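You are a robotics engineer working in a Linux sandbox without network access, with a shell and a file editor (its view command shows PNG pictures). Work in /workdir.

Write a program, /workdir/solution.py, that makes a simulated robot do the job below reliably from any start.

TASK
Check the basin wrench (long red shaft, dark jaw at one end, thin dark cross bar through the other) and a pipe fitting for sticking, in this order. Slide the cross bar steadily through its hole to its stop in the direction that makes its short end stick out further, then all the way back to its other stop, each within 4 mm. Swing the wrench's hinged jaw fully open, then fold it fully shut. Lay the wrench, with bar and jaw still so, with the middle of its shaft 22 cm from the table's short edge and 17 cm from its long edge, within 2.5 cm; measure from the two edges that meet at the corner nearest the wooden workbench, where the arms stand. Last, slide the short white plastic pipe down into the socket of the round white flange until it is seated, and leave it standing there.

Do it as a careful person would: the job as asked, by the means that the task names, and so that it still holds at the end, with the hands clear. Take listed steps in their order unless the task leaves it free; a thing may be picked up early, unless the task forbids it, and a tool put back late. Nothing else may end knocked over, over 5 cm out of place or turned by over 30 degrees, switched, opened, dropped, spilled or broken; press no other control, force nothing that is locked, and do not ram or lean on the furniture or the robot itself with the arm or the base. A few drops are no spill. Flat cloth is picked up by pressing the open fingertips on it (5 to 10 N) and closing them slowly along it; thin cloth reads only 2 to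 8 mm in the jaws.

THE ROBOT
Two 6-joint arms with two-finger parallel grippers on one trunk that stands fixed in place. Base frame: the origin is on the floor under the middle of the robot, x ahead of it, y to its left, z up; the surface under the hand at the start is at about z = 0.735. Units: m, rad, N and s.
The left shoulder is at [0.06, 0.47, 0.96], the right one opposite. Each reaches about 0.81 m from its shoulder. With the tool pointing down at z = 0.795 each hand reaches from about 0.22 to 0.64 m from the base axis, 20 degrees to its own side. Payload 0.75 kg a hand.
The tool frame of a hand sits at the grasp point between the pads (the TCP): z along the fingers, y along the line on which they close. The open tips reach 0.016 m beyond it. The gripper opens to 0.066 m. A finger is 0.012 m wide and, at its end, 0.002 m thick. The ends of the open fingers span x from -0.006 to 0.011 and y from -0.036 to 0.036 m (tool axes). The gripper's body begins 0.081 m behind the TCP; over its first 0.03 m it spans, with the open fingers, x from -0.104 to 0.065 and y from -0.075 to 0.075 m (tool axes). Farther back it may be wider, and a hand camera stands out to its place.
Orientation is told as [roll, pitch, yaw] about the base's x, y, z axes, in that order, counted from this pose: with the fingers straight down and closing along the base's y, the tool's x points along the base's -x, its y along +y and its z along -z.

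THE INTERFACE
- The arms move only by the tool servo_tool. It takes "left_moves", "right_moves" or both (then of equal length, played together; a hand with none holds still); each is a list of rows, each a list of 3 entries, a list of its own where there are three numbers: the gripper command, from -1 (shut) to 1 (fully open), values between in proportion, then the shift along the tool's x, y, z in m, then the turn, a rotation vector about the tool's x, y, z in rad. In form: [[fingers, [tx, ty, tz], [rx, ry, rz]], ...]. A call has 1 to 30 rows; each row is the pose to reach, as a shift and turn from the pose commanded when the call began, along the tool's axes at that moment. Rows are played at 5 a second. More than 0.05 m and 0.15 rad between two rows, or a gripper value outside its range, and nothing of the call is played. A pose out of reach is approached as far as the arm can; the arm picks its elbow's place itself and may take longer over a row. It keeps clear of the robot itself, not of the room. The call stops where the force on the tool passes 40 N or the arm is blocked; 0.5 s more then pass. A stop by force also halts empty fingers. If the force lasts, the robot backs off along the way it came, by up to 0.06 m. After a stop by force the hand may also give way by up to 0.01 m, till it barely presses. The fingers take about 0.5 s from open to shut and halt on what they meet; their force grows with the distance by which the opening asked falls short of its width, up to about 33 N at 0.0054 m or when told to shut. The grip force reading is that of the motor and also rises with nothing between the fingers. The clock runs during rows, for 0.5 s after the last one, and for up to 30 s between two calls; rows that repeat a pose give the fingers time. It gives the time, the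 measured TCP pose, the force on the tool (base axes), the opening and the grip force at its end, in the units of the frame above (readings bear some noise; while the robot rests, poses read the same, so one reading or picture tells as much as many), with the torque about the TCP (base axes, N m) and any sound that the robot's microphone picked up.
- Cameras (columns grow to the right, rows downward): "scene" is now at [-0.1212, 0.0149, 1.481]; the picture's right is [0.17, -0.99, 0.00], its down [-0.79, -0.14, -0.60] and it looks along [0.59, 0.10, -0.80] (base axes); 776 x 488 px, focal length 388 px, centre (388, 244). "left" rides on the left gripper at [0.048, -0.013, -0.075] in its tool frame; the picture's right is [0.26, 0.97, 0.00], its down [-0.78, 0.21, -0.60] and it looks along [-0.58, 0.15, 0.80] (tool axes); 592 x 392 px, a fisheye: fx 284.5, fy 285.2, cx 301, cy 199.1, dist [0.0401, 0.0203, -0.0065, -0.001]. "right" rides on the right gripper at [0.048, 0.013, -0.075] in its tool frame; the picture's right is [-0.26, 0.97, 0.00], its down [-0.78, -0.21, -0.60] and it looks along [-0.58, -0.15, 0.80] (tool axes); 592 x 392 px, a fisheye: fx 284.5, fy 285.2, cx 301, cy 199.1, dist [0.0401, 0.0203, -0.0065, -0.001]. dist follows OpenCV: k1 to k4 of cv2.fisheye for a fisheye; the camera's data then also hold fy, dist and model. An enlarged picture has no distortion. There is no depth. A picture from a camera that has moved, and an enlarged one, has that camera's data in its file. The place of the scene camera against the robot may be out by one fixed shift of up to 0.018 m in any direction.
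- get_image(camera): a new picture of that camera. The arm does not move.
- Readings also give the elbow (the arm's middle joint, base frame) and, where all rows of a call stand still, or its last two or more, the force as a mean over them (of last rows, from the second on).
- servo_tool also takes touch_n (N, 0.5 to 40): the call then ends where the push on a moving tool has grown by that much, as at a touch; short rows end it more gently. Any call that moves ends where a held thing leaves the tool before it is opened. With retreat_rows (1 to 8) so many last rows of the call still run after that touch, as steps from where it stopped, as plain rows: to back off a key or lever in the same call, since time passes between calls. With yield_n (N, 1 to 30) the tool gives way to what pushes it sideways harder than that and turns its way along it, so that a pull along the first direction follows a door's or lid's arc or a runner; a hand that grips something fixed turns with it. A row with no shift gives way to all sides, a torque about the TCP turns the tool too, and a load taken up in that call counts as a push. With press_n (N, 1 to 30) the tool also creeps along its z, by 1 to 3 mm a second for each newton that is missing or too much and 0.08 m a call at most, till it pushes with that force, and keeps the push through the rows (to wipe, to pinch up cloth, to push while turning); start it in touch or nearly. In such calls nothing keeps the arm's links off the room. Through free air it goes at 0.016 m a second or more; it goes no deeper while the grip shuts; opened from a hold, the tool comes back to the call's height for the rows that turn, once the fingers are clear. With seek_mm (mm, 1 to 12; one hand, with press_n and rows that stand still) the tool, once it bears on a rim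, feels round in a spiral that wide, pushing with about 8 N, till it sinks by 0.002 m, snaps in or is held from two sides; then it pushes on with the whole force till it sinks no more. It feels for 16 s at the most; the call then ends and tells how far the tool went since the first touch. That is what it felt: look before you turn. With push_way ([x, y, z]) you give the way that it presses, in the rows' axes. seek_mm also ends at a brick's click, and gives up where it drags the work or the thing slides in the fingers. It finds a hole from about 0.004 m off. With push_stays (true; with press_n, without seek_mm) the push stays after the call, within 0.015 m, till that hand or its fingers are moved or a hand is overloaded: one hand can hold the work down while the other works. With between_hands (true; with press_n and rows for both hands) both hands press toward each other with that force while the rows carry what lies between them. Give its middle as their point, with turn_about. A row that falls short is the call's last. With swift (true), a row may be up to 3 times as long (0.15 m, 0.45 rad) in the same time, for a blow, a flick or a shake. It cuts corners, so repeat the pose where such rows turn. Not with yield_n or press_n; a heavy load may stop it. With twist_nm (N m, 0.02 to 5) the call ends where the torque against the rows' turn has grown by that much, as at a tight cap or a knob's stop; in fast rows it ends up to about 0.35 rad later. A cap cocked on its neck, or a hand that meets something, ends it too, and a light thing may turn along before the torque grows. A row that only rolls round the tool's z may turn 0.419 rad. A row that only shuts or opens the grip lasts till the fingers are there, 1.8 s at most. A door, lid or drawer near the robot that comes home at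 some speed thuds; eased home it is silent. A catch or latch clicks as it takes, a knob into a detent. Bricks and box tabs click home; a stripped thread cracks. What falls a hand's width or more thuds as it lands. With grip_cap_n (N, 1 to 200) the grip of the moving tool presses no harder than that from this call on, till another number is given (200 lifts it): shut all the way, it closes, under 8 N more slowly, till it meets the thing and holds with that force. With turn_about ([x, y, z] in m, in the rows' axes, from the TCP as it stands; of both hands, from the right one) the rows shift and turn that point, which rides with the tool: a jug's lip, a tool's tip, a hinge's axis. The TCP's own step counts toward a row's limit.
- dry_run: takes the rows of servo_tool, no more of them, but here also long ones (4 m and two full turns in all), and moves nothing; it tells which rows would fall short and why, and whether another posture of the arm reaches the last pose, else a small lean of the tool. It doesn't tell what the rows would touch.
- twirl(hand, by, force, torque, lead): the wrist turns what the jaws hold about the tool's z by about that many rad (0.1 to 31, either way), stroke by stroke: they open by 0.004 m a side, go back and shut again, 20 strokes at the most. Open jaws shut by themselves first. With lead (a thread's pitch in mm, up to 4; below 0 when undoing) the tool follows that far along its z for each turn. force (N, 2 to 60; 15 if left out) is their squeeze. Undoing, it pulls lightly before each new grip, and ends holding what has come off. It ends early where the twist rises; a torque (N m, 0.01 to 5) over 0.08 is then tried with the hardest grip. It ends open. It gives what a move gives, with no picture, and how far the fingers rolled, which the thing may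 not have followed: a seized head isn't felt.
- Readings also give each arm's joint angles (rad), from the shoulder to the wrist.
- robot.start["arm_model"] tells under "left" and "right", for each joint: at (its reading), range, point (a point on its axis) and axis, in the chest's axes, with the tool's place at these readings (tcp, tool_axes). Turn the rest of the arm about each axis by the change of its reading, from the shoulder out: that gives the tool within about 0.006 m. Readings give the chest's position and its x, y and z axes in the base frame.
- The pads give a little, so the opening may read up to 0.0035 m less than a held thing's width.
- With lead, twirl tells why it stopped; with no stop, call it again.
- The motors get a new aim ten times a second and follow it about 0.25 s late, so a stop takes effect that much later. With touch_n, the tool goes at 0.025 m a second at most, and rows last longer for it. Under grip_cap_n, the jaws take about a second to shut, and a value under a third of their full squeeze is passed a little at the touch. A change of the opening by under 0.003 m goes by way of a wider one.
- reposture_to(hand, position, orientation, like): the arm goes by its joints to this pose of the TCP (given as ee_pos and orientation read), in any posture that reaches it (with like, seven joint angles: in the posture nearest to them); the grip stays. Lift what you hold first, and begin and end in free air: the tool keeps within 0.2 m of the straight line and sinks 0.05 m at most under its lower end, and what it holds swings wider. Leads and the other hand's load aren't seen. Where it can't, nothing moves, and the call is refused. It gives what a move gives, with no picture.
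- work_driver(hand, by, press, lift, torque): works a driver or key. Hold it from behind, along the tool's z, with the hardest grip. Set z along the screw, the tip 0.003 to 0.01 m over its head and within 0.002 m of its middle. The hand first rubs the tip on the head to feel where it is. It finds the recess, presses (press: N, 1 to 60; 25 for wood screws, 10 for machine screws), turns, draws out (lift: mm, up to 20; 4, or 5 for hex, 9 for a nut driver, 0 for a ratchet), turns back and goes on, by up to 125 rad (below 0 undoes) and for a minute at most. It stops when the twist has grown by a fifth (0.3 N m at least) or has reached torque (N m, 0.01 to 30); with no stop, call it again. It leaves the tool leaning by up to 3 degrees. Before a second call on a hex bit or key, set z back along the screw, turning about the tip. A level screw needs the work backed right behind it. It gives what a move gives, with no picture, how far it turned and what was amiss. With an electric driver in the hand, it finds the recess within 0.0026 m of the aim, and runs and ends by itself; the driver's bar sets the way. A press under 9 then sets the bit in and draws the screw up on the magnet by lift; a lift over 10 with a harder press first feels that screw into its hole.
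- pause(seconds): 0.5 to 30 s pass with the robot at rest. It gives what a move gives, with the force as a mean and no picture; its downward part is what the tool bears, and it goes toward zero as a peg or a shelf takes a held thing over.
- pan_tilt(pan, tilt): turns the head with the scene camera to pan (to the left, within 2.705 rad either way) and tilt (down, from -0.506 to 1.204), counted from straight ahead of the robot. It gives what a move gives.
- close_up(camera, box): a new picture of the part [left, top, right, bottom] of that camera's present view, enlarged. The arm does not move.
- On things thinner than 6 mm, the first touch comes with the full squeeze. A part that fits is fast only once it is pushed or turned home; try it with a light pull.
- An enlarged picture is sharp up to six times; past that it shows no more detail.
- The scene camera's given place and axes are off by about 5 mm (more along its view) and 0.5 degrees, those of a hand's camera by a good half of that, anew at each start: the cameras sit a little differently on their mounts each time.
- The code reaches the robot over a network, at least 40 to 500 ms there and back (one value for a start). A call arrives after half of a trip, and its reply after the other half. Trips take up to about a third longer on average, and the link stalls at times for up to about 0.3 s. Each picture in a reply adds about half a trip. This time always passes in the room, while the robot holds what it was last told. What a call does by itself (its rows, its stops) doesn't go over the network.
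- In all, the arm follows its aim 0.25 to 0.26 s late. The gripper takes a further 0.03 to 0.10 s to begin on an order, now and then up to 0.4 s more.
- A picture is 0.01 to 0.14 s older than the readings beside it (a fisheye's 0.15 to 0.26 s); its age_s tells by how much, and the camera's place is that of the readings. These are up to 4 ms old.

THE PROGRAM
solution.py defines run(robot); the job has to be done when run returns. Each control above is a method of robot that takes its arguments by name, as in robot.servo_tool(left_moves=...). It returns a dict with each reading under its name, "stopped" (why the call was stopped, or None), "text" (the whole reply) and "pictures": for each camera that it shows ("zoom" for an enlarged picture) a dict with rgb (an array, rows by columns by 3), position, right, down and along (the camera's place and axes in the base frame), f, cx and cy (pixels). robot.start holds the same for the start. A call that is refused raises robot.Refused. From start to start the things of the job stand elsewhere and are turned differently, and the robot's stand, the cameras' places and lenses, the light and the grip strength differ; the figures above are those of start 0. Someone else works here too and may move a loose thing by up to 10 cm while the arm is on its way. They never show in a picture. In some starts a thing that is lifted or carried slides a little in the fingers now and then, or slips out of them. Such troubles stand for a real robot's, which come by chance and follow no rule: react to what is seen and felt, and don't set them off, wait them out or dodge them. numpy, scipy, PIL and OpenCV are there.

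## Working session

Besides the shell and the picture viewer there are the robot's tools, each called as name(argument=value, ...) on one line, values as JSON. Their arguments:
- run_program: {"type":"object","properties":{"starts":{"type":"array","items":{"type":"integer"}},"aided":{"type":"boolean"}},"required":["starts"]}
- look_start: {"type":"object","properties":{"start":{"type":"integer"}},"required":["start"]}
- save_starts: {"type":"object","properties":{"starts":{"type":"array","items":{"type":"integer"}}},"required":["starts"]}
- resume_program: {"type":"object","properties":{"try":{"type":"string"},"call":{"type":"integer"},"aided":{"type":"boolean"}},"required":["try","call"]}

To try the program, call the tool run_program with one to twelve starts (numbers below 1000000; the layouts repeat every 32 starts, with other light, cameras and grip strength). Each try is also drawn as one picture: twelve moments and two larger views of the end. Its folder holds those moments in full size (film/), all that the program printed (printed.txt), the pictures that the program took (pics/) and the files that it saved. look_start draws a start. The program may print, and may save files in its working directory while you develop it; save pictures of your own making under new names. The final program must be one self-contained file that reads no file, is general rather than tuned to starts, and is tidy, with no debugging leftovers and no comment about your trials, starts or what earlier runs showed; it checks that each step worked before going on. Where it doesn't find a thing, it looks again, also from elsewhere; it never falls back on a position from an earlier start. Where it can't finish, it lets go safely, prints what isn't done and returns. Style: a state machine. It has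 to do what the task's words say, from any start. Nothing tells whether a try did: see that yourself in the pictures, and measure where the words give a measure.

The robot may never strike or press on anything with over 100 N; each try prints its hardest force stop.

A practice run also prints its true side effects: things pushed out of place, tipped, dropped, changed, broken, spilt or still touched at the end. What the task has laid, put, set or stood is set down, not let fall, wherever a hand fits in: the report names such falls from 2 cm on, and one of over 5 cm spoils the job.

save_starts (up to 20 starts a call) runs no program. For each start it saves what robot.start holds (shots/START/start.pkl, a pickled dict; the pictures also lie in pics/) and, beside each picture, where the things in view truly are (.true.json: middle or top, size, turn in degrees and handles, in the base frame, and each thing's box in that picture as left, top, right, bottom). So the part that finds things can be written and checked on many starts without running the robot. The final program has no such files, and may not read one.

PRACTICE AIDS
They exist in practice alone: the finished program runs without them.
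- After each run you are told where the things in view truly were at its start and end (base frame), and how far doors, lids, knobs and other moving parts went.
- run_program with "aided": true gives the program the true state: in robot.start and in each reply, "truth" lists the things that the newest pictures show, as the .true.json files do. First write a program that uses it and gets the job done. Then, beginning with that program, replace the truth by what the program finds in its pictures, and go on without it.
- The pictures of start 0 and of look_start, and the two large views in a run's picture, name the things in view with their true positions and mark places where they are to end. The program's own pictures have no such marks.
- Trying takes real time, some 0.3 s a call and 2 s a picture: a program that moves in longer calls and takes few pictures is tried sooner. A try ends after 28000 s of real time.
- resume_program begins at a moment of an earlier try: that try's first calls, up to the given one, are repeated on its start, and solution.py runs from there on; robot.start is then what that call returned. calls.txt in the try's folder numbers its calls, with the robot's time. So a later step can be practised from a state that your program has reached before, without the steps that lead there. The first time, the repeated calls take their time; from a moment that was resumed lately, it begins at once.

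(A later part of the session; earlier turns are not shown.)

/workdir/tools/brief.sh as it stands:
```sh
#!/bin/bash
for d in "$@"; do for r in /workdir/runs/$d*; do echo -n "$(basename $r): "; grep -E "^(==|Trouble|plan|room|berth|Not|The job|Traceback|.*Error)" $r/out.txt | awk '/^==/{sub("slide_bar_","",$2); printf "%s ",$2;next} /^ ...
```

run_program(starts=[523,241,435,220,533,534,535,536,537,538,539,540], aided=true)

```text
start 523: the program ran to its end; ended at 426 s after 235 calls; force stops 0; side effects: none; picture: runs/092_start523/film.png
truly, at the start (base frame, m): wrench cross bar middle [0.235, 0.009, 0.744], slid to 0.008 (shut 0.0, open 0.03); wrench jaw middle [0.454, 0.176, 0.746], turned to 0.2 degrees (shut 0.0, open 60.0); basin wrench middle [0.346, 0.08, 0.745], turned 46.0 degrees; white pipe stub middle [0.348, -0.066, 0.746], turned -176.0 degrees; socket flange middle [0.47, 0.016, 0.751], turned 144.0 degrees; bagged supply tube middle [0.379, 0.251, 0.745], turned 43.0 degrees; rubber eraser block middle [0.552, -0.177, 0.747], turned 35.0 degrees; square key middle [0.58, -0.175, 0.742], turned -56.0 degrees; rubber stopper middle [0.574, -0.202, 0.746], turned 45.0 degrees; dark nut middle [0.588, -0.166, 0.741], turned 45.0 degrees; brass slug middle [0.6, -0.157, 0.741], turned 45.0 degrees; carpenter pencil middle [0.604, -0.139, 0.741], turned 27.0 degrees; steel coupler middle [0.604, -0.177, 0.744], turned 45.0 degrees; rubber washer middle [0.623, -0.156, 0.74], turned 45.0 degrees; large socket middle [0.636, -0.143, 0.748], turned 45.0 degrees; large roller wheel middle [0.537, 0.104, 0.747], turned to 0.7 degrees (shut 0.0, open 360.0)
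truly, at the end (base frame, m): wrench cross bar middle [0.312, -0.036, 0.744], slid to 0.0004 (shut 0.0, open 0.03); wrench jaw middle [0.511, 0.156, 0.746], turned to -0.0 degrees (shut 0.0, open 60.0); basin wrench middle [0.417, 0.046, 0.745], turned 55.0 degrees; folding table top [0.778, -0.141, 0.735], turned -45.0 degrees; white pipe stub middle [0.472, 0.018, 0.796], turned 104.0 degrees; socket flange middle [0.472, 0.018, 0.751], turned 145.0 degrees; bagged supply tube middle [0.379, 0.251, 0.745], turned 43.0 degrees
truly, parts that move: wrench cross bar slides from 0 (shut) to 30 (open) mm: 8 at the start, -0 to 30 on the way, 0.4 at the end; wrench jaw turns from 0 (shut) to 60 (open) degrees: 0.2 at the start, -0 to 60 on the way, -0 at the end; large roller wheel turns from 0 (shut) to 360 (open) degrees: 0.7 at the start, 0.7 to 0.7 on the way, 0.7 at the end; small roller wheel turns from 0 (shut) to 360 (open) degrees: 0.4 at the start, 0.4 to 0.4 on the way, 0.4 at the end; left tool box latch turns from 0 (shut) to 100 (open) degrees: 84 at the start, 84 to 84 on the way, 84 at the end
The job is done.

start 241: the program ran to its end; ended at 488 s after 215 calls; force stops 0; side effects: none; picture: runs/092_start241/film.png
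truly, at the start (base frame, m): wrench cross bar middle [0.246, -0.012, 0.744], slid to 0.008 (shut 0.0, open 0.03); wrench jaw middle [0.465, 0.155, 0.746], turned to 0.2 degrees (shut 0.0, open 60.0); basin wrench middle [0.357, 0.06, 0.745], turned 46.0 degrees; white pipe stub middle [0.39, -0.124, 0.746], turned 102.0 degrees; socket flange middle [0.447, 0.02, 0.751], turned 87.0 degrees; bagged supply tube middle [0.379, 0.251, 0.745], turned 43.0 degrees; large roller wheel middle [0.537, 0.104, 0.747], turned to 0.7 degrees (shut 0.0, open 360.0); brad box middle [0.604, 0.318, 0.746], turned 108.0 degrees; spline roller middle [0.625, 0.1, 0.747], turned -3.0 degrees; rubber eraser block middle [0.552, -0.177, 0.747], turned 35.0 degrees; solder spool middle [0.681, 0.29, 0.756], turned 5.0 degrees; torpedo level middle [0.683, 0.199, 0.747], turned 136.0 degrees; rubber stopper middle [0.574, -0.202, 0.746], turned 45.0 degrees; midget wrench pouch middle [0.622, 0.021, 0.738], turned 44.0 degrees; large screwdriver middle [0.639, 0.158, 0.748], turned 153.0 degrees; carpenter pencil middle [0.604, -0.139, 0.741], turned 27.0 degrees
truly, at the end (base frame, m): wrench cross bar middle [0.306, -0.04, 0.744], slid to 0.0005 (shut 0.0, open 0.03); wrench jaw middle [0.509, 0.147, 0.746], turned to 0.0 degrees (shut 0.0, open 60.0); basin wrench middle [0.413, 0.04, 0.745], turned 53.0 degrees; white pipe stub middle [0.46, 0.0, 0.796], turned -73.0 degrees; socket flange middle [0.46, 0.001, 0.751], turned 88.0 degrees; bagged supply tube middle [0.379, 0.251, 0.745], turned 43.0 degrees
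truly, parts that move: wrench cross bar slides from 0 (shut) to 30 (open) mm: 8 at the start, -0 to 30 on the way, 0.5 at the end; wrench jaw turns from 0 (shut) to 60 (open) degrees: 0.2 at the start, -0 to 60 on the way, 0 at the end; large roller wheel turns from 0 (shut) to 360 (open) degrees: 0.7 at the start, 0.7 to 0.7 on the way, 0.7 at the end; small roller wheel turns from 0 (shut) to 360 (open) degrees: 0.4 at the start, 0.4 to 0.4 on the way, 0.4 at the end; left tool box latch turns from 0 (shut) to 100 (open) degrees: 84 at the start, 84 to 84 on the way, 84 at the end
The job is done.

start 435: the program ran to its end; ended at 370 s after 205 calls; force stops 0; side effects: none; picture: runs/092_start435/film.png
truly, at the start (base frame, m): wrench cross bar middle [0.304, 0.067, 0.744], slid to 0.008 (shut 0.0, open 0.03); wrench jaw middle [0.523, 0.234, 0.746], turned to 0.2 degrees (shut 0.0, open 60.0); basin wrench middle [0.415, 0.139, 0.745], turned 46.0 degrees; white pipe stub middle [0.384, -0.049, 0.746], turned -117.0 degrees; socket flange middle [0.511, 0.026, 0.751], turned -45.0 degrees; bagged supply tube middle [0.379, 0.251, 0.745], turned 43.0 degrees; brad box middle [0.604, 0.317, 0.746], turned 108.0 degrees; large roller wheel middle [0.537, 0.104, 0.747], turned to 0.7 degrees (shut 0.0, open 360.0); solder spool middle [0.681, 0.29, 0.756], turned 5.0 degrees; torpedo level middle [0.683, 0.198, 0.747], turned 136.0 degrees; midget wrench pouch middle [0.622, 0.021, 0.738], turned 44.0 degrees; spline roller middle [0.625, 0.099, 0.747], turned -3.0 degrees; rubber stopper middle [0.574, -0.202, 0.746], turned 45.0 degrees; steel coupler middle [0.604, -0.177, 0.744], turned 45.0 degrees; large screwdriver middle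 [0.639, 0.158, 0.748], turned 153.0 degrees; bagged drain plug middle [0.765, 0.209, 0.775], turned -45.0 degrees
truly, at the end (base frame, m): wrench cross bar middle [0.443, -0.092, 0.744], slid to 0.0002 (shut 0.0, open 0.03); wrench jaw middle [0.366, 0.174, 0.746], turned to 1.2 degrees (shut 0.0, open 60.0); basin wrench middle [0.42, 0.04, 0.745], turned 117.0 degrees; white pipe stub middle [0.513, 0.023, 0.796], turned -97.0 degrees; socket flange middle [0.513, 0.023, 0.751], turned -46.0 degrees; bagged supply tube middle [0.378, 0.252, 0.745], turned 42.0 degrees
truly, parts that move: wrench cross bar slides from 0 (shut) to 30 (open) mm: 8 at the start, -0 to 30 on the way, 0.2 at the end; wrench jaw turns from 0 (shut) to 60 (open) degrees: 0.2 at the start, -0 to 60 on the way, 1.2 at the end; large roller wheel turns from 0 (shut) to 360 (open) degrees: 0.7 at the start, 0.7 to 0.7 on the way, 0.7 at the end; small roller wheel turns from 0 (shut) to 360 (open) degrees: 0.4 at the start, 0.4 to 0.4 on the way, 0.4 at the end
The job is done.

start 220: the program ran to its end; ended at 396 s after 196 calls; force stops 0; side effects: none; picture: runs/092_start220/film.png
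truly, at the start (base frame, m): wrench cross bar middle [0.298, 0.47, 0.744], slid to 0.008 (shut 0.0, open 0.03); wrench jaw middle [0.571, 0.433, 0.746], turned to 0.2 degrees (shut 0.0, open 60.0); basin wrench middle [0.427, 0.442, 0.745], turned 1.0 degrees; folding table top [0.55, -0.05, 0.735], turned -90.0 degrees; white pipe stub middle [0.297, 0.299, 0.746], turned -49.0 degrees; socket flange middle [0.461, 0.283, 0.751], turned -166.0 degrees; rubber stopper middle [0.363, 0.051, 0.746], turned 0.0 degrees; rubber eraser block middle [0.365, 0.084, 0.747], turned -10.0 degrees; green cap middle [0.374, -0.069, 0.744], turned 0.0 degrees; wooden dowel middle [0.392, -0.041, 0.741], turned -2.0 degrees; steel coupler middle [0.402, 0.048, 0.744], turned 0.0 degrees; square key middle [0.386, 0.066, 0.742], turned -101.0 degrees; dark nut middle [0.398, 0.067, 0.741], turned 0.0 degrees; pocket screwdriver middle [0.433, -0.057, 0.744], turned -4.0 degrees; brass slug middle [0.414, 0.065, 0.741], turned 0.0 degrees; rubber washer middle [0.43, 0.05, 0.74], turned 0.0 degrees
truly, at the end (base frame, m): wrench cross bar middle [0.299, 0.383, 0.744], slid to 0.0 (shut 0.0, open 0.03); wrench jaw middle [0.572, 0.337, 0.746], turned to -0.0 degrees (shut 0.0, open 60.0); basin wrench middle [0.428, 0.347, 0.745], turned 1.0 degrees; folding table top [0.55, -0.05, 0.735], turned -90.0 degrees; white pipe stub middle [0.463, 0.278, 0.796], turned 77.0 degrees; socket flange middle [0.463, 0.278, 0.751], turned -165.0 degrees; right tool box latch middle [0.307, -0.531, 0.924], turned to 84.0 degrees (shut 0.0, open 100.0); braided connector middle [0.427, -0.444, 0.816], turned -90.0 degrees; copper pipe middle [0.449, -0.469, 0.803], turned 4.0 degrees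; oil tin cap middle [0.441, -0.59, 0.787], turned 100.0 degrees; aerator pack middle [0.436, -0.42, 0.801], turned -105.0 degrees; hand cleaner jar middle [0.485, -0.522, 0.791], turned 119.0 degrees; tool box middle [0.477, -0.383, 0.834], turned -90.0 degrees; cutting oil tin middle [0.477, -0.584, 0.787], turned 100.0 degrees; ferrule pack middle [0.467, -0.424, 0.801], turned -102.0 degrees; primer can cap middle [0.556, -0.495, 0.856], turned 0.0 degrees
truly, parts that move: wrench cross bar slides from 0 (shut) to 30 (open) mm: 8 at the start, -0 to 30 on the way, 0 at the end; wrench jaw turns from 0 (shut) to 60 (open) degrees: 0.2 at the start, 0 to 60 on the way, -0 at the end; left tool box latch turns from 0 (shut) to 100 (open) degrees: 84 at the start, 84 to 84 on the way, 84 at the end; right tool box latch turns from 0 (shut) to 100 (open) degrees: 84 at the start, 84 to 84 on the way, 84 at the end; large roller wheel turns from 0 (shut) to 360 (open) degrees: 0.7 at the start, 0.7 to 0.7 on the way, 0.7 at the end; small roller wheel turns from 0 (shut) to 360 (open) degrees: 0.4 at the start, 0.4 to 0.4 on the way, 0.4 at the end
Trouble: the basin wrench is not where it was
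The job is done.

start 533: the program ran to its end; ended at 498 s after 233 calls; force stops 0; side effects: none; picture: runs/092_start533/film.png
truly, at the start (base frame, m): wrench cross bar middle [0.278, 0.013, 0.744], slid to 0.008 (shut 0.0, open 0.03); wrench jaw middle [0.497, 0.18, 0.746], turned to 0.2 degrees (shut 0.0, open 60.0); basin wrench middle [0.388, 0.085, 0.745], turned 46.0 degrees; white pipe stub middle [0.397, -0.049, 0.746], turned -57.0 degrees; socket flange middle [0.472, 0.022, 0.751], turned -38.0 degrees; bagged supply tube middle [0.379, 0.251, 0.745], turned 43.0 degrees; large roller wheel middle [0.537, 0.104, 0.747], turned to 0.7 degrees (shut 0.0, open 360.0); rubber eraser block middle [0.552, -0.177, 0.747], turned 35.0 degrees; brad box middle [0.604, 0.318, 0.746], turned 108.0 degrees; square key middle [0.58, -0.175, 0.742], turned -56.0 degrees; carpenter pencil middle [0.604, -0.139, 0.741], turned 27.0 degrees; rubber stopper middle [0.574, -0.202, 0.746], turned 45.0 degrees; brass slug middle [0.6, -0.156, 0.741], turned 45.0 degrees; midget wrench pouch middle [0.622, 0.021, 0.738], turned 44.0 degrees; steel coupler middle [0.604, -0.176, 0.744], turned 45.0 degrees; rubber washer middle [0.623, -0.155, 0.74], turned 45.0 degrees
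truly, at the end (base frame, m): wrench cross bar middle [0.317, -0.051, 0.744], slid to 0.0006 (shut 0.0, open 0.03); wrench jaw middle [0.494, 0.161, 0.746], turned to -0.0 degrees (shut 0.0, open 60.0); basin wrench middle [0.413, 0.042, 0.745], turned 61.0 degrees; folding table top [0.778, -0.141, 0.735], turned -45.0 degrees; white pipe stub middle [0.475, 0.02, 0.796], turned -65.0 degrees; socket flange middle [0.475, 0.02, 0.751], turned -39.0 degrees; bagged supply tube middle [0.379, 0.251, 0.745], turned 43.0 degrees
truly, parts that move: wrench cross bar slides from 0 (shut) to 30 (open) mm: 8 at the start, -0 to 30 on the way, 0.6 at the end; wrench jaw turns from 0 (shut) to 60 (open) degrees: 0.2 at the start, -0 to 60 on the way, -0 at the end; large roller wheel turns from 0 (shut) to 360 (open) degrees: 0.7 at the start, 0.7 to 0.7 on the way, 0.7 at the end; small roller wheel turns from 0 (shut) to 360 (open) degrees: 0.4 at the start, 0.4 to 0.4 on the way, 0.4 at the end; left tool box latch turns from 0 (shut) to 100 (open) degrees: 84 at the start, 84 to 84 on the way, 84 at the end
The job is done.

start 534: the program ran to its end; ended at 555 s after 237 calls; force stops 0; side effects: none; picture: runs/092_start534/film.png
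truly, at the start (base frame, m): wrench cross bar middle [0.231, 0.05, 0.744], slid to 0.008 (shut 0.0, open 0.03); wrench jaw middle [0.45, 0.217, 0.746], turned to 0.2 degrees (shut 0.0, open 60.0); basin wrench middle [0.342, 0.121, 0.745], turned 46.0 degrees; white pipe stub middle [0.523, -0.075, 0.746], turned 51.0 degrees; socket flange middle [0.395, -0.008, 0.751], turned 43.0 degrees; bagged supply tube middle [0.379, 0.251, 0.745], turned 43.0 degrees; brad box middle [0.604, 0.317, 0.746], turned 108.0 degrees; solder spool middle [0.681, 0.29, 0.756], turned 5.0 degrees; large roller wheel middle [0.537, 0.104, 0.747], turned to 0.7 degrees (shut 0.0, open 360.0); torpedo level middle [0.683, 0.198, 0.747], turned 136.0 degrees; spline roller middle [0.625, 0.099, 0.747], turned -3.0 degrees; rubber eraser block middle [0.552, -0.177, 0.747], turned 35.0 degrees; large screwdriver middle [0.639, 0.158, 0.748], turned 153.0 degrees; bagged drain plug middle [0.765, 0.209, 0.775], turned -45.0 degrees; square key middle [0.58, -0.175, 0.742], turned -56.0 degrees
truly, at the end (base frame, m): wrench cross bar middle [0.441, -0.094, 0.744], slid to 0.0001 (shut 0.0, open 0.03); wrench jaw middle [0.37, 0.173, 0.746], turned to -0.0 degrees (shut 0.0, open 60.0); basin wrench middle [0.421, 0.038, 0.745], turned 116.0 degrees; white pipe stub middle [0.376, -0.024, 0.796], turned -4.0 degrees; socket flange middle [0.376, -0.024, 0.751], turned 42.0 degrees; bagged supply tube middle [0.379, 0.251, 0.745], turned 43.0 degrees
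truly, parts that move: wrench cross bar slides from 0 (shut) to 30 (open) mm: 8 at the start, -0 to 30 on the way, 0.1 at the end; wrench jaw turns from 0 (shut) to 60 (open) degrees: 0.2 at the start, -0 to 60 on the way, -0 at the end; large roller wheel turns from 0 (shut) to 360 (open) degrees: 0.7 at the start, 0.7 to 0.7 on the way, 0.7 at the end; small roller wheel turns from 0 (shut) to 360 (open) degrees: 0.4 at the start, 0.4 to 0.4 on the way, 0.4 at the end
The job is done.

start 535: the program ran to its end; ended at 352 s after 194 calls; force stops 0; side effects: none; picture: runs/092_start535/film.png
truly, at the start (base frame, m): wrench cross bar middle [0.265, -0.001, 0.744], slid to 0.008 (shut 0.0, open 0.03); wrench jaw middle [0.484, 0.166, 0.746], turned to 0.2 degrees (shut 0.0, open 60.0); basin wrench middle [0.376, 0.07, 0.745], turned 46.0 degrees; white pipe stub middle [0.455, -0.091, 0.746], turned -57.0 degrees; socket flange middle [0.511, 0.026, 0.751], turned -45.0 degrees; bagged supply tube middle [0.379, 0.251, 0.745], turned 43.0 degrees; large roller wheel middle [0.537, 0.104, 0.747], turned to 0.7 degrees (shut 0.0, open 360.0); brad box middle [0.604, 0.317, 0.746], turned 108.0 degrees; spline roller middle [0.625, 0.099, 0.747], turned -3.0 degrees; rubber eraser block middle [0.552, -0.177, 0.747], turned 35.0 degrees; midget wrench pouch middle [0.622, 0.021, 0.738], turned 44.0 degrees; square key middle [0.58, -0.175, 0.742], turned -56.0 degrees; torpedo level middle [0.683, 0.198, 0.747], turned 136.0 degrees; rubber stopper middle [0.574, -0.202, 0.746], turned 45.0 degrees; solder spool middle [0.681, 0.29, 0.756], turned 5.0 degrees; large screwdriver middle [0.639, 0.158, 0.748], turned 153.0 degrees
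truly, at the end (base frame, m): wrench cross bar middle [0.347, -0.072, 0.744], slid to 0.0002 (shut 0.0, open 0.03); wrench jaw middle [0.467, 0.177, 0.746], turned to -0.0 degrees (shut 0.0, open 60.0); basin wrench middle [0.417, 0.042, 0.745], turned 75.0 degrees; folding table top [0.778, -0.141, 0.735], turned -45.0 degrees; white pipe stub middle [0.515, 0.022, 0.796], turned -153.0 degrees; socket flange middle [0.515, 0.022, 0.751], turned -43.0 degrees; bagged supply tube middle [0.379, 0.251, 0.745], turned 43.0 degrees
truly, parts that move: wrench cross bar slides from 0 (shut) to 30 (open) mm: 8 at the start, -0 to 30 on the way, 0.2 at the end; wrench jaw turns from 0 (shut) to 60 (open) degrees: 0.2 at the start, -0 to 60 on the way, -0 at the end; large roller wheel turns from 0 (shut) to 360 (open) degrees: 0.7 at the start, 0.7 to 0.7 on the way, 0.7 at the end; small roller wheel turns from 0 (shut) to 360 (open) degrees: 0.4 at the start, 0.4 to 0.4 on the way, 0.4 at the end
Trouble: the basin wrench is not where it was
The job is done.

start 536: the program ran to its end; ended at 568 s after 362 calls; force stops 0; side effects: none; picture: runs/092_start536/film.png
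truly, at the start (base frame, m): wrench cross bar middle [0.318, 0.072, 0.744], slid to 0.008 (shut 0.0, open 0.03); wrench jaw middle [0.537, 0.239, 0.746], turned to 0.1 degrees (shut 0.0, open 60.0); basin wrench middle [0.429, 0.143, 0.745], turned 46.0 degrees; white pipe stub middle [0.451, -0.12, 0.746], turned -146.0 degrees; socket flange middle [0.46, 0.031, 0.751], turned -84.0 degrees; brad box middle [0.604, 0.318, 0.746], turned 108.0 degrees; bagged supply tube middle [0.379, 0.251, 0.745], turned 43.0 degrees; solder spool middle [0.681, 0.29, 0.756], turned 5.0 degrees; large roller wheel middle [0.537, 0.104, 0.747], turned to 0.7 degrees (shut 0.0, open 360.0); torpedo level middle [0.683, 0.199, 0.747], turned 136.0 degrees; spline roller middle [0.625, 0.1, 0.747], turned -3.0 degrees; bagged drain plug middle [0.765, 0.21, 0.775], turned -45.0 degrees; large screwdriver middle [0.639, 0.158, 0.748], turned 153.0 degrees; square key middle [0.58, -0.175, 0.742], turned -56.0 degrees; rubber stopper middle [0.574, -0.202, 0.746], turned 45.0 degrees; midget wrench pouch middle [0.622, 0.021, 0.738], turned 44.0 degrees
truly, at the end (base frame, m): wrench cross bar middle [0.304, -0.034, 0.744], slid to 0.0 (shut 0.0, open 0.03); wrench jaw middle [0.51, 0.15, 0.746], turned to 0.0 degrees (shut 0.0, open 60.0); basin wrench middle [0.412, 0.044, 0.745], turned 53.0 degrees; folding table top [0.778, -0.141, 0.735], turned -45.0 degrees; white pipe stub middle [0.473, 0.012, 0.796], turned 104.0 degrees; socket flange middle [0.473, 0.012, 0.751], turned -82.0 degrees; bagged supply tube middle [0.379, 0.251, 0.745], turned 43.0 degrees
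truly, parts that move: wrench cross bar slides from 0 (shut) to 30 (open) mm: 8 at the start, -0 to 30 on the way, 0 at the end; wrench jaw turns from 0 (shut) to 60 (open) degrees: 0.1 at the start, 0 to 60 on the way, 0 at the end; large roller wheel turns from 0 (shut) to 360 (open) degrees: 0.7 at the start, 0.7 to 0.7 on the way, 0.7 at the end; small roller wheel turns from 0 (shut) to 360 (open) degrees: 0.4 at the start, 0.4 to 0.4 on the way, 0.4 at the end; left tool box latch turns from 0 (shut) to 100 (open) degrees: 84 at the start, 84 to 84 on the way, 84 at the end
Trouble: something near the basin wrench has been moved
The job is done.

start 537: the program ran to its end; ended at 337 s after 194 calls; force stops 0; side effects: none; picture: runs/092_start537/film.png
truly, at the start (base frame, m): wrench cross bar middle [0.267, 0.055, 0.744], slid to 0.008 (shut 0.0, open 0.03); wrench jaw middle [0.486, 0.222, 0.746], turned to 0.2 degrees (shut 0.0, open 60.0); basin wrench middle [0.377, 0.127, 0.745], turned 46.0 degrees; white pipe stub middle [0.403, -0.055, 0.746], turned 77.0 degrees; socket flange middle [0.511, 0.026, 0.751], turned -45.0 degrees; bagged supply tube middle [0.379, 0.251, 0.745], turned 43.0 degrees; large roller wheel middle [0.537, 0.104, 0.747], turned to 0.7 degrees (shut 0.0, open 360.0); rubber eraser block middle [0.552, -0.177, 0.747], turned 35.0 degrees; square key middle [0.58, -0.175, 0.742], turned -56.0 degrees; carpenter pencil middle [0.604, -0.139, 0.741], turned 27.0 degrees; rubber stopper middle [0.574, -0.202, 0.746], turned 45.0 degrees; midget wrench pouch middle [0.622, 0.021, 0.738], turned 44.0 degrees; steel coupler middle [0.604, -0.177, 0.744], turned 45.0 degrees; rubber washer middle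 [0.623, -0.156, 0.74], turned 45.0 degrees; large socket middle [0.636, -0.143, 0.748], turned 45.0 degrees; spline roller middle [0.625, 0.099, 0.747], turned -3.0 degrees
truly, at the end (base frame, m): wrench cross bar middle [0.306, -0.042, 0.744], slid to 0.0002 (shut 0.0, open 0.03); wrench jaw middle [0.497, 0.158, 0.746], turned to 0.0 degrees (shut 0.0, open 60.0); basin wrench middle [0.408, 0.045, 0.745], turned 57.0 degrees; folding table top [0.778, -0.141, 0.735], turned -45.0 degrees; white pipe stub middle [0.511, 0.025, 0.796], turned 64.0 degrees; socket flange middle [0.511, 0.025, 0.751], turned -45.0 degrees; bagged supply tube middle [0.379, 0.251, 0.745], turned 43.0 degrees
truly, parts that move: wrench cross bar slides from 0 (shut) to 30 (open) mm: 8 at the start, -0 to 30 on the way, 0.2 at the end; wrench jaw turns from 0 (shut) to 60 (open) degrees: 0.2 at the start, -0 to 60 on the way, 0 at the end; large roller wheel turns from 0 (shut) to 360 (open) degrees: 0.7 at the start, 0.7 to 0.7 on the way, 0.7 at the end; small roller wheel turns from 0 (shut) to 360 (open) degrees: 0.4 at the start, 0.4 to 0.4 on the way, 0.4 at the end
Trouble: the basin wrench is not where it was
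The job is done.

start 538: the program ran to its end; ended at 452 s after 242 calls; force stops 0; side effects: none; picture: runs/092_start538/film.png
truly, at the start (base frame, m): wrench cross bar middle [0.27, -0.003, 0.744], slid to 0.008 (shut 0.0, open 0.03); wrench jaw middle [0.489, 0.164, 0.746], turned to 0.2 degrees (shut 0.0, open 60.0); basin wrench middle [0.381, 0.068, 0.745], turned 46.0 degrees; white pipe stub middle [0.4, -0.071, 0.746], turned -3.0 degrees; socket flange middle [0.481, 0.016, 0.751], turned 45.0 degrees; bagged supply tube middle [0.379, 0.251, 0.745], turned 43.0 degrees; brad box middle [0.604, 0.317, 0.746], turned 108.0 degrees; large roller wheel middle [0.537, 0.104, 0.747], turned to 0.7 degrees (shut 0.0, open 360.0); solder spool middle [0.681, 0.29, 0.756], turned 5.0 degrees; torpedo level middle [0.683, 0.198, 0.747], turned 136.0 degrees; spline roller middle [0.625, 0.099, 0.747], turned -3.0 degrees; rubber stopper middle [0.574, -0.202, 0.746], turned 45.0 degrees; steel coupler middle [0.604, -0.177, 0.744], turned 45.0 degrees; midget wrench pouch middle [0.622, 0.021, 0.738], turned 44.0 degrees; large screwdriver middle [0.639, 0.158, 0.748], turned 153.0 degrees; bagged drain plug middle [0.765, 0.209, 0.775], turned -45.0 degrees
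truly, at the end (base frame, m): wrench cross bar middle [0.403, -0.096, 0.744], slid to 0.0 (shut 0.0, open 0.03); wrench jaw middle [0.399, 0.18, 0.746], turned to -0.0 degrees (shut 0.0, open 60.0); basin wrench middle [0.416, 0.037, 0.745], turned 102.0 degrees; folding table top [0.778, -0.141, 0.735], turned -45.0 degrees; white pipe stub middle [0.485, 0.011, 0.796], turned -103.0 degrees; socket flange middle [0.485, 0.011, 0.751], turned 47.0 degrees; bagged supply tube middle [0.379, 0.251, 0.745], turned 43.0 degrees
truly, parts that move: wrench cross bar slides from 0 (shut) to 30 (open) mm: 8 at the start, -0 to 30 on the way, 0 at the end; wrench jaw turns from 0 (shut) to 60 (open) degrees: 0.2 at the start, -0 to 60 on the way, -0 at the end; large roller wheel turns from 0 (shut) to 360 (open) degrees: 0.7 at the start, 0.7 to 0.7 on the way, 0.7 at the end; small roller wheel turns from 0 (shut) to 360 (open) degrees: 0.4 at the start, 0.4 to 0.4 on the way, 0.4 at the end; left tool box latch turns from 0 (shut) to 100 (open) degrees: 84 at the start, 84 to 84 on the way, 84 at the end
Trouble: the basin wrench is not where it was
The job is done.

start 539: the program ran to its end; ended at 395 s after 204 calls; force stops 0; side effects: none; picture: runs/092_start539/film.png
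truly, at the start (base frame, m): wrench cross bar middle [0.305, 0.022, 0.744], slid to 0.008 (shut 0.0, open 0.03); wrench jaw middle [0.524, 0.189, 0.746], turned to 0.2 degrees (shut 0.0, open 60.0); basin wrench middle [0.416, 0.094, 0.745], turned 46.0 degrees; white pipe stub middle [0.422, -0.142, 0.746], turned 41.0 degrees; socket flange middle [0.489, -0.041, 0.751], turned 138.0 degrees; bagged supply tube middle [0.379, 0.251, 0.745], turned 43.0 degrees; rubber eraser block middle [0.552, -0.177, 0.747], turned 35.0 degrees; brad box middle [0.604, 0.317, 0.746], turned 108.0 degrees; square key middle [0.58, -0.175, 0.742], turned -56.0 degrees; large roller wheel middle [0.537, 0.104, 0.747], turned to 0.7 degrees (shut 0.0, open 360.0); rubber stopper middle [0.574, -0.202, 0.746], turned 45.0 degrees; carpenter pencil middle [0.604, -0.139, 0.741], turned 27.0 degrees; brass slug middle [0.6, -0.157, 0.741], turned 45.0 degrees; steel coupler middle [0.604, -0.177, 0.744], turned 45.0 degrees; solder spool middle [0.681, 0.29, 0.756], turned 5.0 degrees; rubber washer middle [0.623, -0.156, 0.74], turned 45.0 degrees
truly, at the end (base frame, m): wrench cross bar middle [0.319, -0.05, 0.744], slid to 0.0004 (shut 0.0, open 0.03); wrench jaw middle [0.497, 0.162, 0.746], turned to -0.0 degrees (shut 0.0, open 60.0); basin wrench middle [0.415, 0.043, 0.745], turned 61.0 degrees; white pipe stub middle [0.491, -0.04, 0.796], turned -80.0 degrees; socket flange middle [0.491, -0.04, 0.751], turned 137.0 degrees; bagged supply tube middle [0.379, 0.251, 0.745], turned 43.0 degrees
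truly, parts that move: wrench cross bar slides from 0 (shut) to 30 (open) mm: 8 at the start, -0 to 30 on the way, 0.4 at the end; wrench jaw turns from 0 (shut) to 60 (open) degrees: 0.2 at the start, -0 to 60 on the way, -0 at the end; large roller wheel turns from 0 (shut) to 360 (open) degrees: 0.7 at the start, 0.7 to 0.7 on the way, 0.7 at the end; small roller wheel turns from 0 (shut) to 360 (open) degrees: 0.4 at the start, 0.4 to 0.4 on the way, 0.4 at the end; left tool box latch turns from 0 (shut) to 100 (open) degrees: 84 at the start, 84 to 84 on the way, 84 at the end
The job is done.

start 540: the program ran to its end; ended at 317 s after 160 calls; force stops 0; side effects: none; picture: runs/092_start540/film.png
truly, at the start (base frame, m): wrench cross bar middle [0.298, 0.47, 0.744], slid to 0.008 (shut 0.0, open 0.03); wrench jaw middle [0.571, 0.433, 0.746], turned to 0.2 degrees (shut 0.0, open 60.0); basin wrench middle [0.427, 0.442, 0.745], turned 1.0 degrees; folding table top [0.55, -0.05, 0.735], turned -90.0 degrees; white pipe stub middle [0.297, 0.299, 0.746], turned -49.0 degrees; socket flange middle [0.461, 0.283, 0.751], turned -166.0 degrees; rubber stopper middle [0.363, 0.051, 0.746], turned 0.0 degrees; rubber eraser block middle [0.365, 0.084, 0.747], turned -10.0 degrees; left tool box latch middle [0.307, -0.235, 0.924], turned to 84.0 degrees (shut 0.0, open 100.0); steel coupler middle [0.402, 0.048, 0.744], turned 0.0 degrees; square key middle [0.386, 0.066, 0.742], turned -101.0 degrees; green cap middle [0.374, -0.069, 0.744], turned 0.0 degrees; wooden dowel middle [0.392, -0.041, 0.741], turned -2.0 degrees; dark nut middle [0.398, 0.067, 0.741], turned 0.0 degrees; brass slug middle [0.414, 0.065, 0.741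], turned 0.0 degrees; pocket screwdriver middle [0.433, -0.057, 0.744], turned -4.0 degrees
truly, at the end (base frame, m): wrench cross bar middle [0.302, 0.382, 0.744], slid to 0.0001 (shut 0.0, open 0.03); wrench jaw middle [0.575, 0.342, 0.746], turned to -0.0 degrees (shut 0.0, open 60.0); basin wrench middle [0.431, 0.349, 0.745], turned 2.0 degrees; folding table top [0.55, -0.05, 0.735], turned -90.0 degrees; white pipe stub middle [0.464, 0.282, 0.796], turned 19.0 degrees; socket flange middle [0.464, 0.281, 0.751], turned -167.0 degrees; right tool box latch middle [0.307, -0.531, 0.924], turned to 84.0 degrees (shut 0.0, open 100.0); braided connector middle [0.427, -0.444, 0.816], turned -90.0 degrees; copper pipe middle [0.449, -0.469, 0.803], turned 4.0 degrees; oil tin cap middle [0.441, -0.59, 0.787], turned 100.0 degrees; hand cleaner jar middle [0.485, -0.522, 0.791], turned 119.0 degrees; tool box middle [0.477, -0.383, 0.834], turned -90.0 degrees; cutting oil tin middle [0.477, -0.584, 0.787], turned 100.0 degrees; primer can cap middle [0.556, -0.495, 0.856], turned 0.0 degrees; ferrule pack middle [0.467, -0.424, 0.801], turned -102.0 degrees; brass plug middle [0.461, -0.489, 0.77], turned 0.0 degrees
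truly, parts that move: wrench cross bar slides from 0 (shut) to 30 (open) mm: 8 at the start, -0 to 30 on the way, 0.1 at the end; wrench jaw turns from 0 (shut) to 60 (open) degrees: 0.2 at the start, -0 to 60 on the way, -0 at the end; left tool box latch turns from 0 (shut) to 100 (open) degrees: 84 at the start, 84 to 84 on the way, 84 at the end; right tool box latch turns from 0 (shut) to 100 (open) degrees: 84 at the start, 84 to 84 on the way, 84 at the end; large roller wheel turns from 0 (shut) to 360 (open) degrees: 0.7 at the start, 0.7 to 0.7 on the way, 0.7 at the end; small roller wheel turns from 0 (shut) to 360 (open) degrees: 0.4 at the start, 0.4 to 0.4 on the way, 0.4 at the end
The job is done.
```

```bash
cd /workdir && tools/brief.sh 092_ | cut -c1-700; grep -h "lifted\|carried" runs/092_*/out.txt | grep -o "W [0-9,-]* y[0-9-]* t[0-9]*" | awk '{print $NF}' | sort | uniq -c;  sed -n '/== lay_wrench/,/== seat_pipe/p' runs/092_start536/out.txt | grep "^==\|berth\|carried\|  set\|room\|parts\|Trou\|off goal" | cut -c1-170
```

```text
092_start220:  out (b 0.1l) <Trouble: the basin wrench is not where it was> recover survey out [room 9.93] (b 0.0l) (b 0.11l) back (b 0.11l) swing_jaw (b 1.15l) survey lay_wrench [berth 1.87] (b 0.14l) survey check_wrench seat_pipe (w 1.58l) find_socket enter_socket push_home check_all <The job is done.> 
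092_start241:  out (b 0.0r) back (b 0.12r) swing_jaw (b 0.08l) survey lay_wrench [berth 2.08] (f 0.48l) (b 0.43l) survey check_wrench seat_pipe (w 0.86r) find_socket enter_socket push_home check_all <The job is done.> 
092_start435:  out [room 2.98] (b 0.0l) (b 0.12l) back (b 0.12l) swing_jaw (b 0.15l) survey lay_wrench [berth 1.32] (b 0.17l) survey check_wrench seat_pipe (w 0.91l) find_socket enter_socket push_home check_all <The job is done.> 
092_start523:  out [room 6.4] (b 0.0l) (b 0.18r) back (b 0.13l) swing_jaw (b 0.0l) survey lay_wrench [berth 2.24] (w 0.03r) (b 1.88l) survey check_wrench seat_pipe (w 0.49r) find_socket enter_socket push_home check_all <The job is done.> 
092_start533:  out (b 1.06r) back (b 1.39r) swing_jaw [room 9.42] (b 0.0l) (b 0.0l) survey lay_wrench [berth 2.37] (w 0.11r) (b 1.84l) survey check_wrench seat_pipe (w 0.61r) find_socket enter_socket push_home check_all <The job is done.> 
092_start534:  out (b 0.1r) back (b 0.2r) swing_jaw (b 0.0l) survey lay_wrench [berth 2.48] (f 0.21r) (b 0.15l) survey check_wrench seat_pipe (w 3.03r) seat_pipe (w 1.02l) find_socket enter_socket push_home check_all <The job is done.> 
092_start535:  out (b 0.0r) back (b 0.0r) swing_jaw (b 0.13l) survey lay_wrench [room 2.52] (b 1.02l) <Trouble: the basin wrench is not where it was> recover survey lay_wrench [berth 0.9] (b 0.26l) survey check_wrench seat_pipe (w 1.73l) find_socket enter_socket push_home check_all <The job is done.> 
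092_start536:  out [room 5.64] (b 0.0l) (b 0.2l) <Trouble: something near the basin wrench has been moved> recover survey out [room 4.58] (b 0.0l) (b 0.14l) out [room 1.84] (b 0.0l) (b 0.14l) out [room 2.71] (b 0.06l) (b 0.09r) back (b 0.19r) swing_jaw (b 0.03l) survey lay_wrench [berth 1.89] (f 0.44l) (b 0.51l) survey check_wrench seat_pipe (w 1.49r) find_socket enter_socket push_home check_all <The job is done.> 
092_start537:  out (b 0.14l) back (b 0.13l) swing_jaw (b 0.75l) <Trouble: the basin wrench is not where it was> recover survey swing_jaw (b 0.0l) survey lay_wrench [berth 1.23] (b 0.19l) survey check_wrench seat_pipe (w 1.15l) find_socket enter_socket push_home check_all <The job is done.> 
092_start538:  out [room 2.07] (b 1.01l) (b 0.1r) <Trouble: the basin wrench is not where it was> recover survey out (b 0.56r) back (b 0.7r) swing_jaw (b 0.02l) survey lay_wrench [berth 4.42] (w 0.21r) (b 0.15l) survey check_wrench seat_pipe (w 0.43l) find_socket enter_socket push_home check_all <The job is done.> 
092_start539:  out (b 0.28r) back (b 0.98r) swing_jaw [room 13.78] (b 1.03l) (b 0.0l) survey lay_wrench [berth 0.64] (b 0.3l) survey check_wrench seat_pipe (w 1.78r) find_socket enter_socket push_home check_all <The job is done.> 
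092_start540:  out (b 0.13l) back (b 0.14l) swing_jaw (b 0.16l) survey lay_wrench [berth 1.4] (b 0.11l) survey check_wrench seat_pipe (w 1.56l) find_socket enter_socket push_home check_all <The job is done.> 
     37 t0
     18 t1
      1 t9
== lay_wrench W 369,111,745 y41 t0 | 0.0 | -0.0 | P 451,-120,746 y-146 t0 | F 411,-26,751 y-82 t0
berth 1.89 [0. 4.] 53.0
   carried [-0.2 -2.5 -0.1 -6.8 -0.1  0.7] 0.0312 W 369,111,745 y41 t0 | 0.0 | -0.0 | P 451,-120,746 y-146 t0 | F 473,8,769 y-82 t1
   set [ 0.3 -0.2  0.4  0.  -3.7  0.3] W 369,111,745 y41 t0 | 0.0 | -0.0 | P 451,-120,746 y-146 t0 | F 473,10,752 y-82 t1
   parts [0.44, 0.0, 0.79] [ 0.3  0.3  0.   1.3 10.  21. ] slide 4.7 jaw -2.7 -1.7 0.85
   carried [-0.5  0.4 -2.4  0.9  2.4 -6.3] 0.0167 W 413,44,761 y52 t0 | -0.0 | 0.0 | P 451,-120,746 y-146 t0 | F 473,11,751 y-82 t0
   set [-1.7  1.   0.1  0.6 -1.   0.9] W 412,44,745 y53 t0 | 0.0 | 0.0 | P 451,-120,746 y-146 t0 | F 473,11,751 y-82 t0
   parts [0.57, 0.0, 0.89] [ 0.3  0.4  0.   1.2 10.  20.1] slide 4.7 jaw -2.0 -0.8 0.89
== survey W 412,44,745 y53 t0 | 0.0 | 0.0 | P 451,-120,746 y-146 t0 | F 473,11,751 y-82 t0
   parts [0.7, 0.86, 0.95] [ 0.1  0.1  0.   0.9  0.3 10.2] slide -0.2 jaw 0.3 -0.2 0.95
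off goal [-0.4  3.4]
== check_wrench W 412,44,745 y53 t0 | 0.0 | 0.0 | P 451,-120,746 y-146 t0 | F 473,11,751 y-82 t0
== seat_pipe W 412,44,745 y53 t0 | 0.0 | 0.0 | P 451,-120,746 y-146 t0 | F 473,11,751 y-82 t0
```

```bash
cd /workdir && grep "calibrated\|lined\|^table" runs/092_start536/out.txt; sed -n '/== slide_bar_out/,/== swing_jaw/p' runs/092_start536/out.txt | grep -v "   down\|   find" | sed 's/| P .*//' | cut -c1-150
```

```text
table [ 0.7881 -0.154   0.735  -0.7779] 0.72 lift 0.0103 goal [0.419  0.0271 0.735 ]
calibrated left 8 915 True [-0.   -0.04  0.16  2.26  0.93 -0.88] [-1.9 -1.9  3. ] [ 0.08 -0.03  0.  ] 0.22
lined up left basin wrench [11.6 -5.6  2.7 17.6]
calibrated right 8 1265 True [-0.   -0.16 -1.13  2.28 -1.41  0.91] [-1.   1.1  2.3] [-0.16  0.14  0.04] 0.26
lined up right basin wrench [  3.1 -24.8  -2.7 -19.3]
== slide_bar_out W 429,143,745 y46 t0 | 0.008 | 0.1 
room 5.64 0.76 [0.39416627 0.13028647 0.744      1.01485808 0.00801262 0.00144167]
plan basin wrench 0 0.0 left [41. 45. 82.  0. 53. 86.]
   track basin wrench [(0.37, 0.57, [-0.0, 1.0, 0.0, -1.0])]
   parts [0.42, 0.0, 0.78] [ 0.3  0.3  0.   1.3 10.  22.9] slide 12.7 jaw -2.4 -0.8 0.82
   held 0.0166 [-0.4 -1.2 -0.3  0.2 -3.8 -0.6] W 430,142,745 y46 t0 | 0.008 | 0.2 
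   track flange [(0.51, 0.9, [-0.0, -0.0, 0.0, 0.0])]
   track white pipe [(0.49, 0.87, [0.0, 0.0, 0.0, -1.0])]
   lifted 0.018 [ 0.9 -1.4  1.  -5.5 -5.6 -1.8] W 431,142,764 y46 t0 | 0.008 | 0.2 
   carried [-0.2  1.  -0.2  3.   1.1 -6.4] 0.0166 W 390,144,763 y57 t0 | 0.008 | 0.2 
   track flange [(0.5, 0.89, [-0.0, -0.0, 0.0, 0.0])]
   track white pipe [(0.24, 0.57, [-2.0, 1.0, 0.0, -52.0])]
   track white pipe []
   set [ 0.8 -1.9  0.4 -1.2 -2.1  1.6] W 391,141,745 y58 t0 | 0.008 | 0.2 
   track basin wrench [(0.5, 0.7, [2.0, -1.0, 0.0, 0.0])]
   parts [0.59, 0.0, 0.86] [ 0.3  0.4  0.   1.2 10.  21.7] slide 12.7 jaw -0.8 0.4 0.88
plan basin wrench 1 0.2 left [  60.   47.   78.   -6.   48. -143.]
   track basin wrench [(0.24, 0.77, [1.0, -1.0, 0.0, -7.0])]
   parts [0.51, 0.93, 0.0] [  0.2   0.1   0.    1.8   0.3 100. ] slide 8.1 jaw 0.4 0.4 0.0
   held 0.009 [ 0.3 -1.1 -0.4 -2.6 -2.2 -1.3] W 391,141,745 y58 t0 | 0.0085 | 0.1 
   track flange [(0.02, 0.42, [2.0, -0.0, 0.0, 0.0])]
   track flange [(0.04, 0.19, [-25.0, -0.0, 0.0, 0.0])]
   track white pipe [(0.49, 0.86, [0.0, 0.0, 0.0, -3.0])]
Trouble: something near the basin wrench has been moved
== recover W 391,141,745 y58 t0 | 0.0086 | 0.1 
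== survey W 391,141,745 y58 t0 | 0.0083 | 0.1 
   track basin wrench [(0.4, 0.8, [-0.0, 0.0, 0.0, 12.0])]
   parts [0.66, 0.85, 0.9] [ 0.1  0.1  0.   0.9  0.3 10.5] slide 8.0 jaw -0.8 -0.6 0.93
   track flange [(0.01, 0.11, [-25.0, -23.0, 0.0, 0.0])]
   track flange [(0.72, 0.97, [-0.0, -0.0, 0.0, 0.0])]
   track white pipe [(0.35, 0.89, [0.0, 0.0, 0.0, -0.0])]
off goal [-22.5 100.9]
== slide_bar_out W 391,141,745 y58 t0 | 0.0083 | 0.1 
room 4.58 0.19 [ 0.39654924  0.12796921  0.744       0.81966232  0.00799044 -0.01069998]
plan basin wrench 0 0.0 left [ 44.  40.  91.   0.  48. 101.]
   track basin wrench [(0.43, 0.63, [0.0, -1.0, 0.0, -4.0])]
   parts [0.5, 0.0, 0.81] [ 0.3  0.4  0.   1.3 10.  22.5] slide 12.7 jaw -1.9 -0.4 0.87
   held 0.0168 [-0.4  0.4 -0.1  0.4  2.8  1. ] W 392,140,745 y58 t0 | 0.0086 | 0.0 
   track flange [(0.55, 0.93, [-0.0, -0.0, 0.0, 0.0])]
   track white pipe [(0.47, 0.83, [0.0, -0.0, 0.0, 2.0])]
   lifted 0.018 [-1.5  2.2 -1.4 10.3  7.5 -2.2] W 391,142,762 y58 t1 | 0.0086 | 0.0 
   carried [ 2.6 -1.9  0.3  1.6 -5.   3.1] 0.0168 W 396,139,763 y47 t1 | 0.0086 | -0.0 
   track flange [(0.54, 0.93, [-0.0, -0.0, 0.0, 0.0])]
   track white pipe [(0.46, 0.85, [0.0, 0.0, 0.0, 1.0])]
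   set [ 0.7 -0.8  0.2 -2.6 -3.9  4.5] W 394,140,745 y47 t0 | 0.0086 | -0.0 
   track basin wrench [(0.49, 0.72, [3.0, 0.0, 0.0, 3.0])]
   parts [0.63, 0.0, 0.85] [ 0.3  0.3  0.   1.2 10.  21.5] slide 12.7 jaw -2.2 -0.5 0.87
plan basin wrench 1 0.14 left [60. 45. 83. -4. 45. 25.]
   track basin wrench [(0.33, 0.66, [-1.0, -1.0, 0.0, 4.0])]
   parts [0.48, 0.84, 0.99] [ 0.1  0.1  0.   1.1  0.2 29.9] slide 8.8 jaw -1.4 -1.2 0.99
   held 0.0088 [-0.2  0.6 -0.1 -0.   0.5  0.9] W 395,141,745 y47 t1 | 0.0086 | 0.7 
   track flange [(0.27, 0.77, [0.0, -0.0, 0.0, 0.0])]
   track white pipe [(0.47, 0.83, [0.0, 0.0, 0.0, 1.0])]
   press 9.5
   stroke [  1.1  -0.3  -1.4 -10.1  -4.    1.6] 0.0087 W 398,134,746 y50 t2 | 0.03 | 0.7 
   track basin wrench [(0.3, 0.59, [4.0, -5.0, 0.0, 47.0])]
   parts [0.48, 0.7, 0.0] [  0.1   0.1   0.    1.4   0.2 100. ] slide 26.1 jaw -0.5 -0.5 0.0
== slide_bar_out W 398,135,745 y50 t0 | 0.03 | 0.7 
room 1.84 0.16 [ 0.40227461  0.14195471  0.744       0.87366699  0.02609267 -0.00872046]
plan basin wrench 0 0.0 left [ 45.  42.  88.  -0.  50. -86.]
   track basin wrench [(0.38, 0.71, [1.0, 1.0, 0.0, -6.0])]
   parts [0.54, 0.89, 0.0] [  0.2   0.2   0.    1.4   0.4 100. ] slide 29.9 jaw -0.5 -0.5 0.0
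   held 0.0167 [-0.5  0.5  0.6  4.5  0.3 -0.2] W 398,135,745 y50 t0 | 0.0298 | 0.7 
   track flange [(0.54, 0.92, [-0.0, -0.0, 0.0, 0.0])]
   track white pipe [(0.24, 0.61, [-1.0, 2.0, 0.0, 63.0])]
   track white pipe []
   lifted 0.018 [ 0.4 -0.2  0.6  0.7 -4.3 -1.4] W 398,134,764 y50 t0 | 0.0298 | 0.7 
   carried [ 0.6 -1.7  2.5 -2.6 -1.   4.1] 0.0167 W 398,152,766 y50 t0 | 0.0298 | 0.7 
   track flange [(0.68, 0.93, [-0.0, -0.0, 0.0, 0.0])]
   track white pipe [(0.46, 0.85, [0.0, 0.0, 0.0, 0.0])]
   set [ 2.4 -1.3  0.2 -2.8 -2.6 -3.7] W 400,152,745 y50 t0 | 0.0298 | 0.7 
   track basin wrench [(0.4, 0.69, [2.0, -3.0, 0.0, -5.0])]
   parts [0.51, 0.87, 0.0] [  0.2   0.2   0.    1.4   0.4 100. ] slide 30.8 jaw -0.5 -0.5 0.0
plan basin wrench 1 0.14 left [58. 48. 76. -4. 49. 25.]
   track basin wrench [(0.28, 0.58, [-1.0, -0.0, 0.0, 10.0])]
   parts [0.46, 0.62, 0.0] [  0.1   0.1   0.    1.3   0.3 100. ] slide 30.8 jaw -0.5 -0.5 0.0
   held 0.0089 [ 0.9 -1.6 -0.1  1.9 -2.   2.1] W 400,151,745 y50 t1 | 0.03 | 0.7 
   track flange [(0.1, 0.53, [0.0, -0.0, 0.0, 0.0])]
   track flange [(0.32, 0.6, [-0.0, 0.0, 0.0, 0.0])]
   track white pipe [(0.45, 0.84, [0.0, 0.0, 0.0, 0.0])]
   press 10.3
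   stroke [ 2.8 -2.9 -1.3 -7.5 -4.   6.3] 0.0089 W 404,145,746 y52 t2 | 0.03 | 0.7 
   track basin wrench [(0.31, 0.56, [4.0, -6.0, 0.0, 46.0])]
   parts [0.48, 0.65, 0.0] [  0.1   0.1   0.    1.4   0.2 100. ] slide 26.7 jaw -0.5 -0.5 0.0
== slide_bar_out W 404,145,745 y53 t0 | 0.03 | 0.7 
room 2.71 0.32 [ 0.36812383  0.09257722  0.744       0.72438967  0.02674496 -0.00872046]
plan basin wrench 0 0.06 left [42. 41. 89.  0. 49. 93.]
   track basin wrench [(0.37, 0.64, [-0.0, 0.0, 0.0, -7.0])]
   parts [0.52, 0.0, 0.8] [ 0.3  0.4  0.   1.4 10.  22. ] slide 31.4 jaw -0.4 0.4 0.85
   held 0.0164 [ 0.5 -0.1 -0.3  0.5 -1.7  3.1] W 404,145,745 y52 t0 | 0.03 | 0.7 
   track flange [(0.58, 0.94, [3.0, -3.0, 0.0, 0.0])]
   track white pipe [(0.47, 0.83, [0.0, -0.0, 0.0, 2.0])]
   lifted 0.018 [ 1.5 -1.   1.6 -7.4 -7.1 -0.1] W 406,144,765 y52 t1 | 0.03 | 0.7 
   carried [-0.2 -0.9 -1.6  3.3 -2.4  0.1] 0.0164 W 364,104,761 y41 t0 | 0.03 | 0.7 
   track flange [(0.55, 0.94, [3.0, -3.0, 0.0, 0.0])]
   track white pipe [(0.46, 0.85, [0.0, 0.0, 0.0, 1.0])]
   set [ 2.2 -1.2  0.4 -7.9 -6.8 -1.9] W 366,104,745 y41 t1 | 0.03 | 0.7 
   track basin wrench [(0.41, 0.65, [4.0, -1.0, 0.0, -3.0])]
   parts [0.55, 0.0, 0.81] [ 0.3  0.3  0.   1.2 10.  21.4] slide 31.4 jaw -2.3 -0.9 0.87
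plan basin wrench 1 0.09 right [ 61.  51.  69.   0.  61. 103.]
   track basin wrench [(0.34, 0.62, [-2.0, -2.0, 0.0, 3.0])]
   parts [0.46, 0.72, 0.0] [  0.1   0.1   0.    1.5   0.2 100. ] slide 30.1 jaw -0.9 -0.9 0.0
   held 0.0089 [-1.2 -0.  -0.5 -4.6  1.4  0.9] W 366,104,745 y41 t0 | 0.03 | 0.8 
   track flange [(0.03, 0.46, [16.0, 16.0, 0.0, 0.0])]
   track flange [(0.08, 0.41, [-6.0, 13.0, 0.0, 0.0])]
   track white pipe []
   track white pipe [(0.01, 0.54, [-24.0, -32.0, 0.0, -131.0])]
   press 8.8
   stroke [-3.7  6.5 -1.6 11.1 -3.2  7.7] 0.0088 W 369,103,746 y42 t2 | 0.03 | 0.7 
   track basin wrench [(0.4, 0.61, [2.0, -1.0, 0.0, 21.0])]
   parts [0.47, 0.73, 0.0] [  0.1   0.1   0.    1.5   0.2 100. ] slide 30.1 jaw -0.9 -0.9 0.0
== slide_bar_back W 369,103,745 y42 t0 | 0.03 | 0.7 
plan basin wrench 1 0.19 right [ 60.  50.  70.   0.  60. 101.]
   track basin wrench [(0.27, 0.62, [-0.0, -0.0, 0.0, 1.0])]
   parts [0.47, 0.72, 0.0] [  0.1   0.1   0.    1.5   0.2 100. ] slide 30.1 jaw -0.9 -0.9 0.0
   held 0.0085 [ 0.5  0.3 -1.3  2.  -2.1 -2.2] W 370,104,745 y42 t0 | 0.0297 | 0.4 
   track flange [(0.01, 0.47, [-3.0, -6.0, 0.0, 0.0])]
   track flange [(0.04, 0.37, [-3.0, 5.0, 0.0, 0.0])]
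   track white pipe [(0.0, 0.31, [-17.0, -12.0, 0.0, -100.0])]
   track white pipe [(0.03, 0.69, [-38.0, -11.0, 0.0, -166.0])]
   press 8.9
   stroke [  8.2  -0.1  -0.6   6.2 -16.5  -9.4] 0.0085 W 371,111,746 y41 t3 | -0.0 | 0.3 
   track basin wrench [(0.44, 0.69, [2.0, 8.0, 0.0, -16.0])]
   parts [0.53, 0.85, 0.0] [  0.1   0.1   0.    1.5   0.3 100. ] slide -0.3 jaw -0.9 -0.9 0.0
== swing_jaw W 371,111,745 y42 t0 | 0.0 | 0.3 
```

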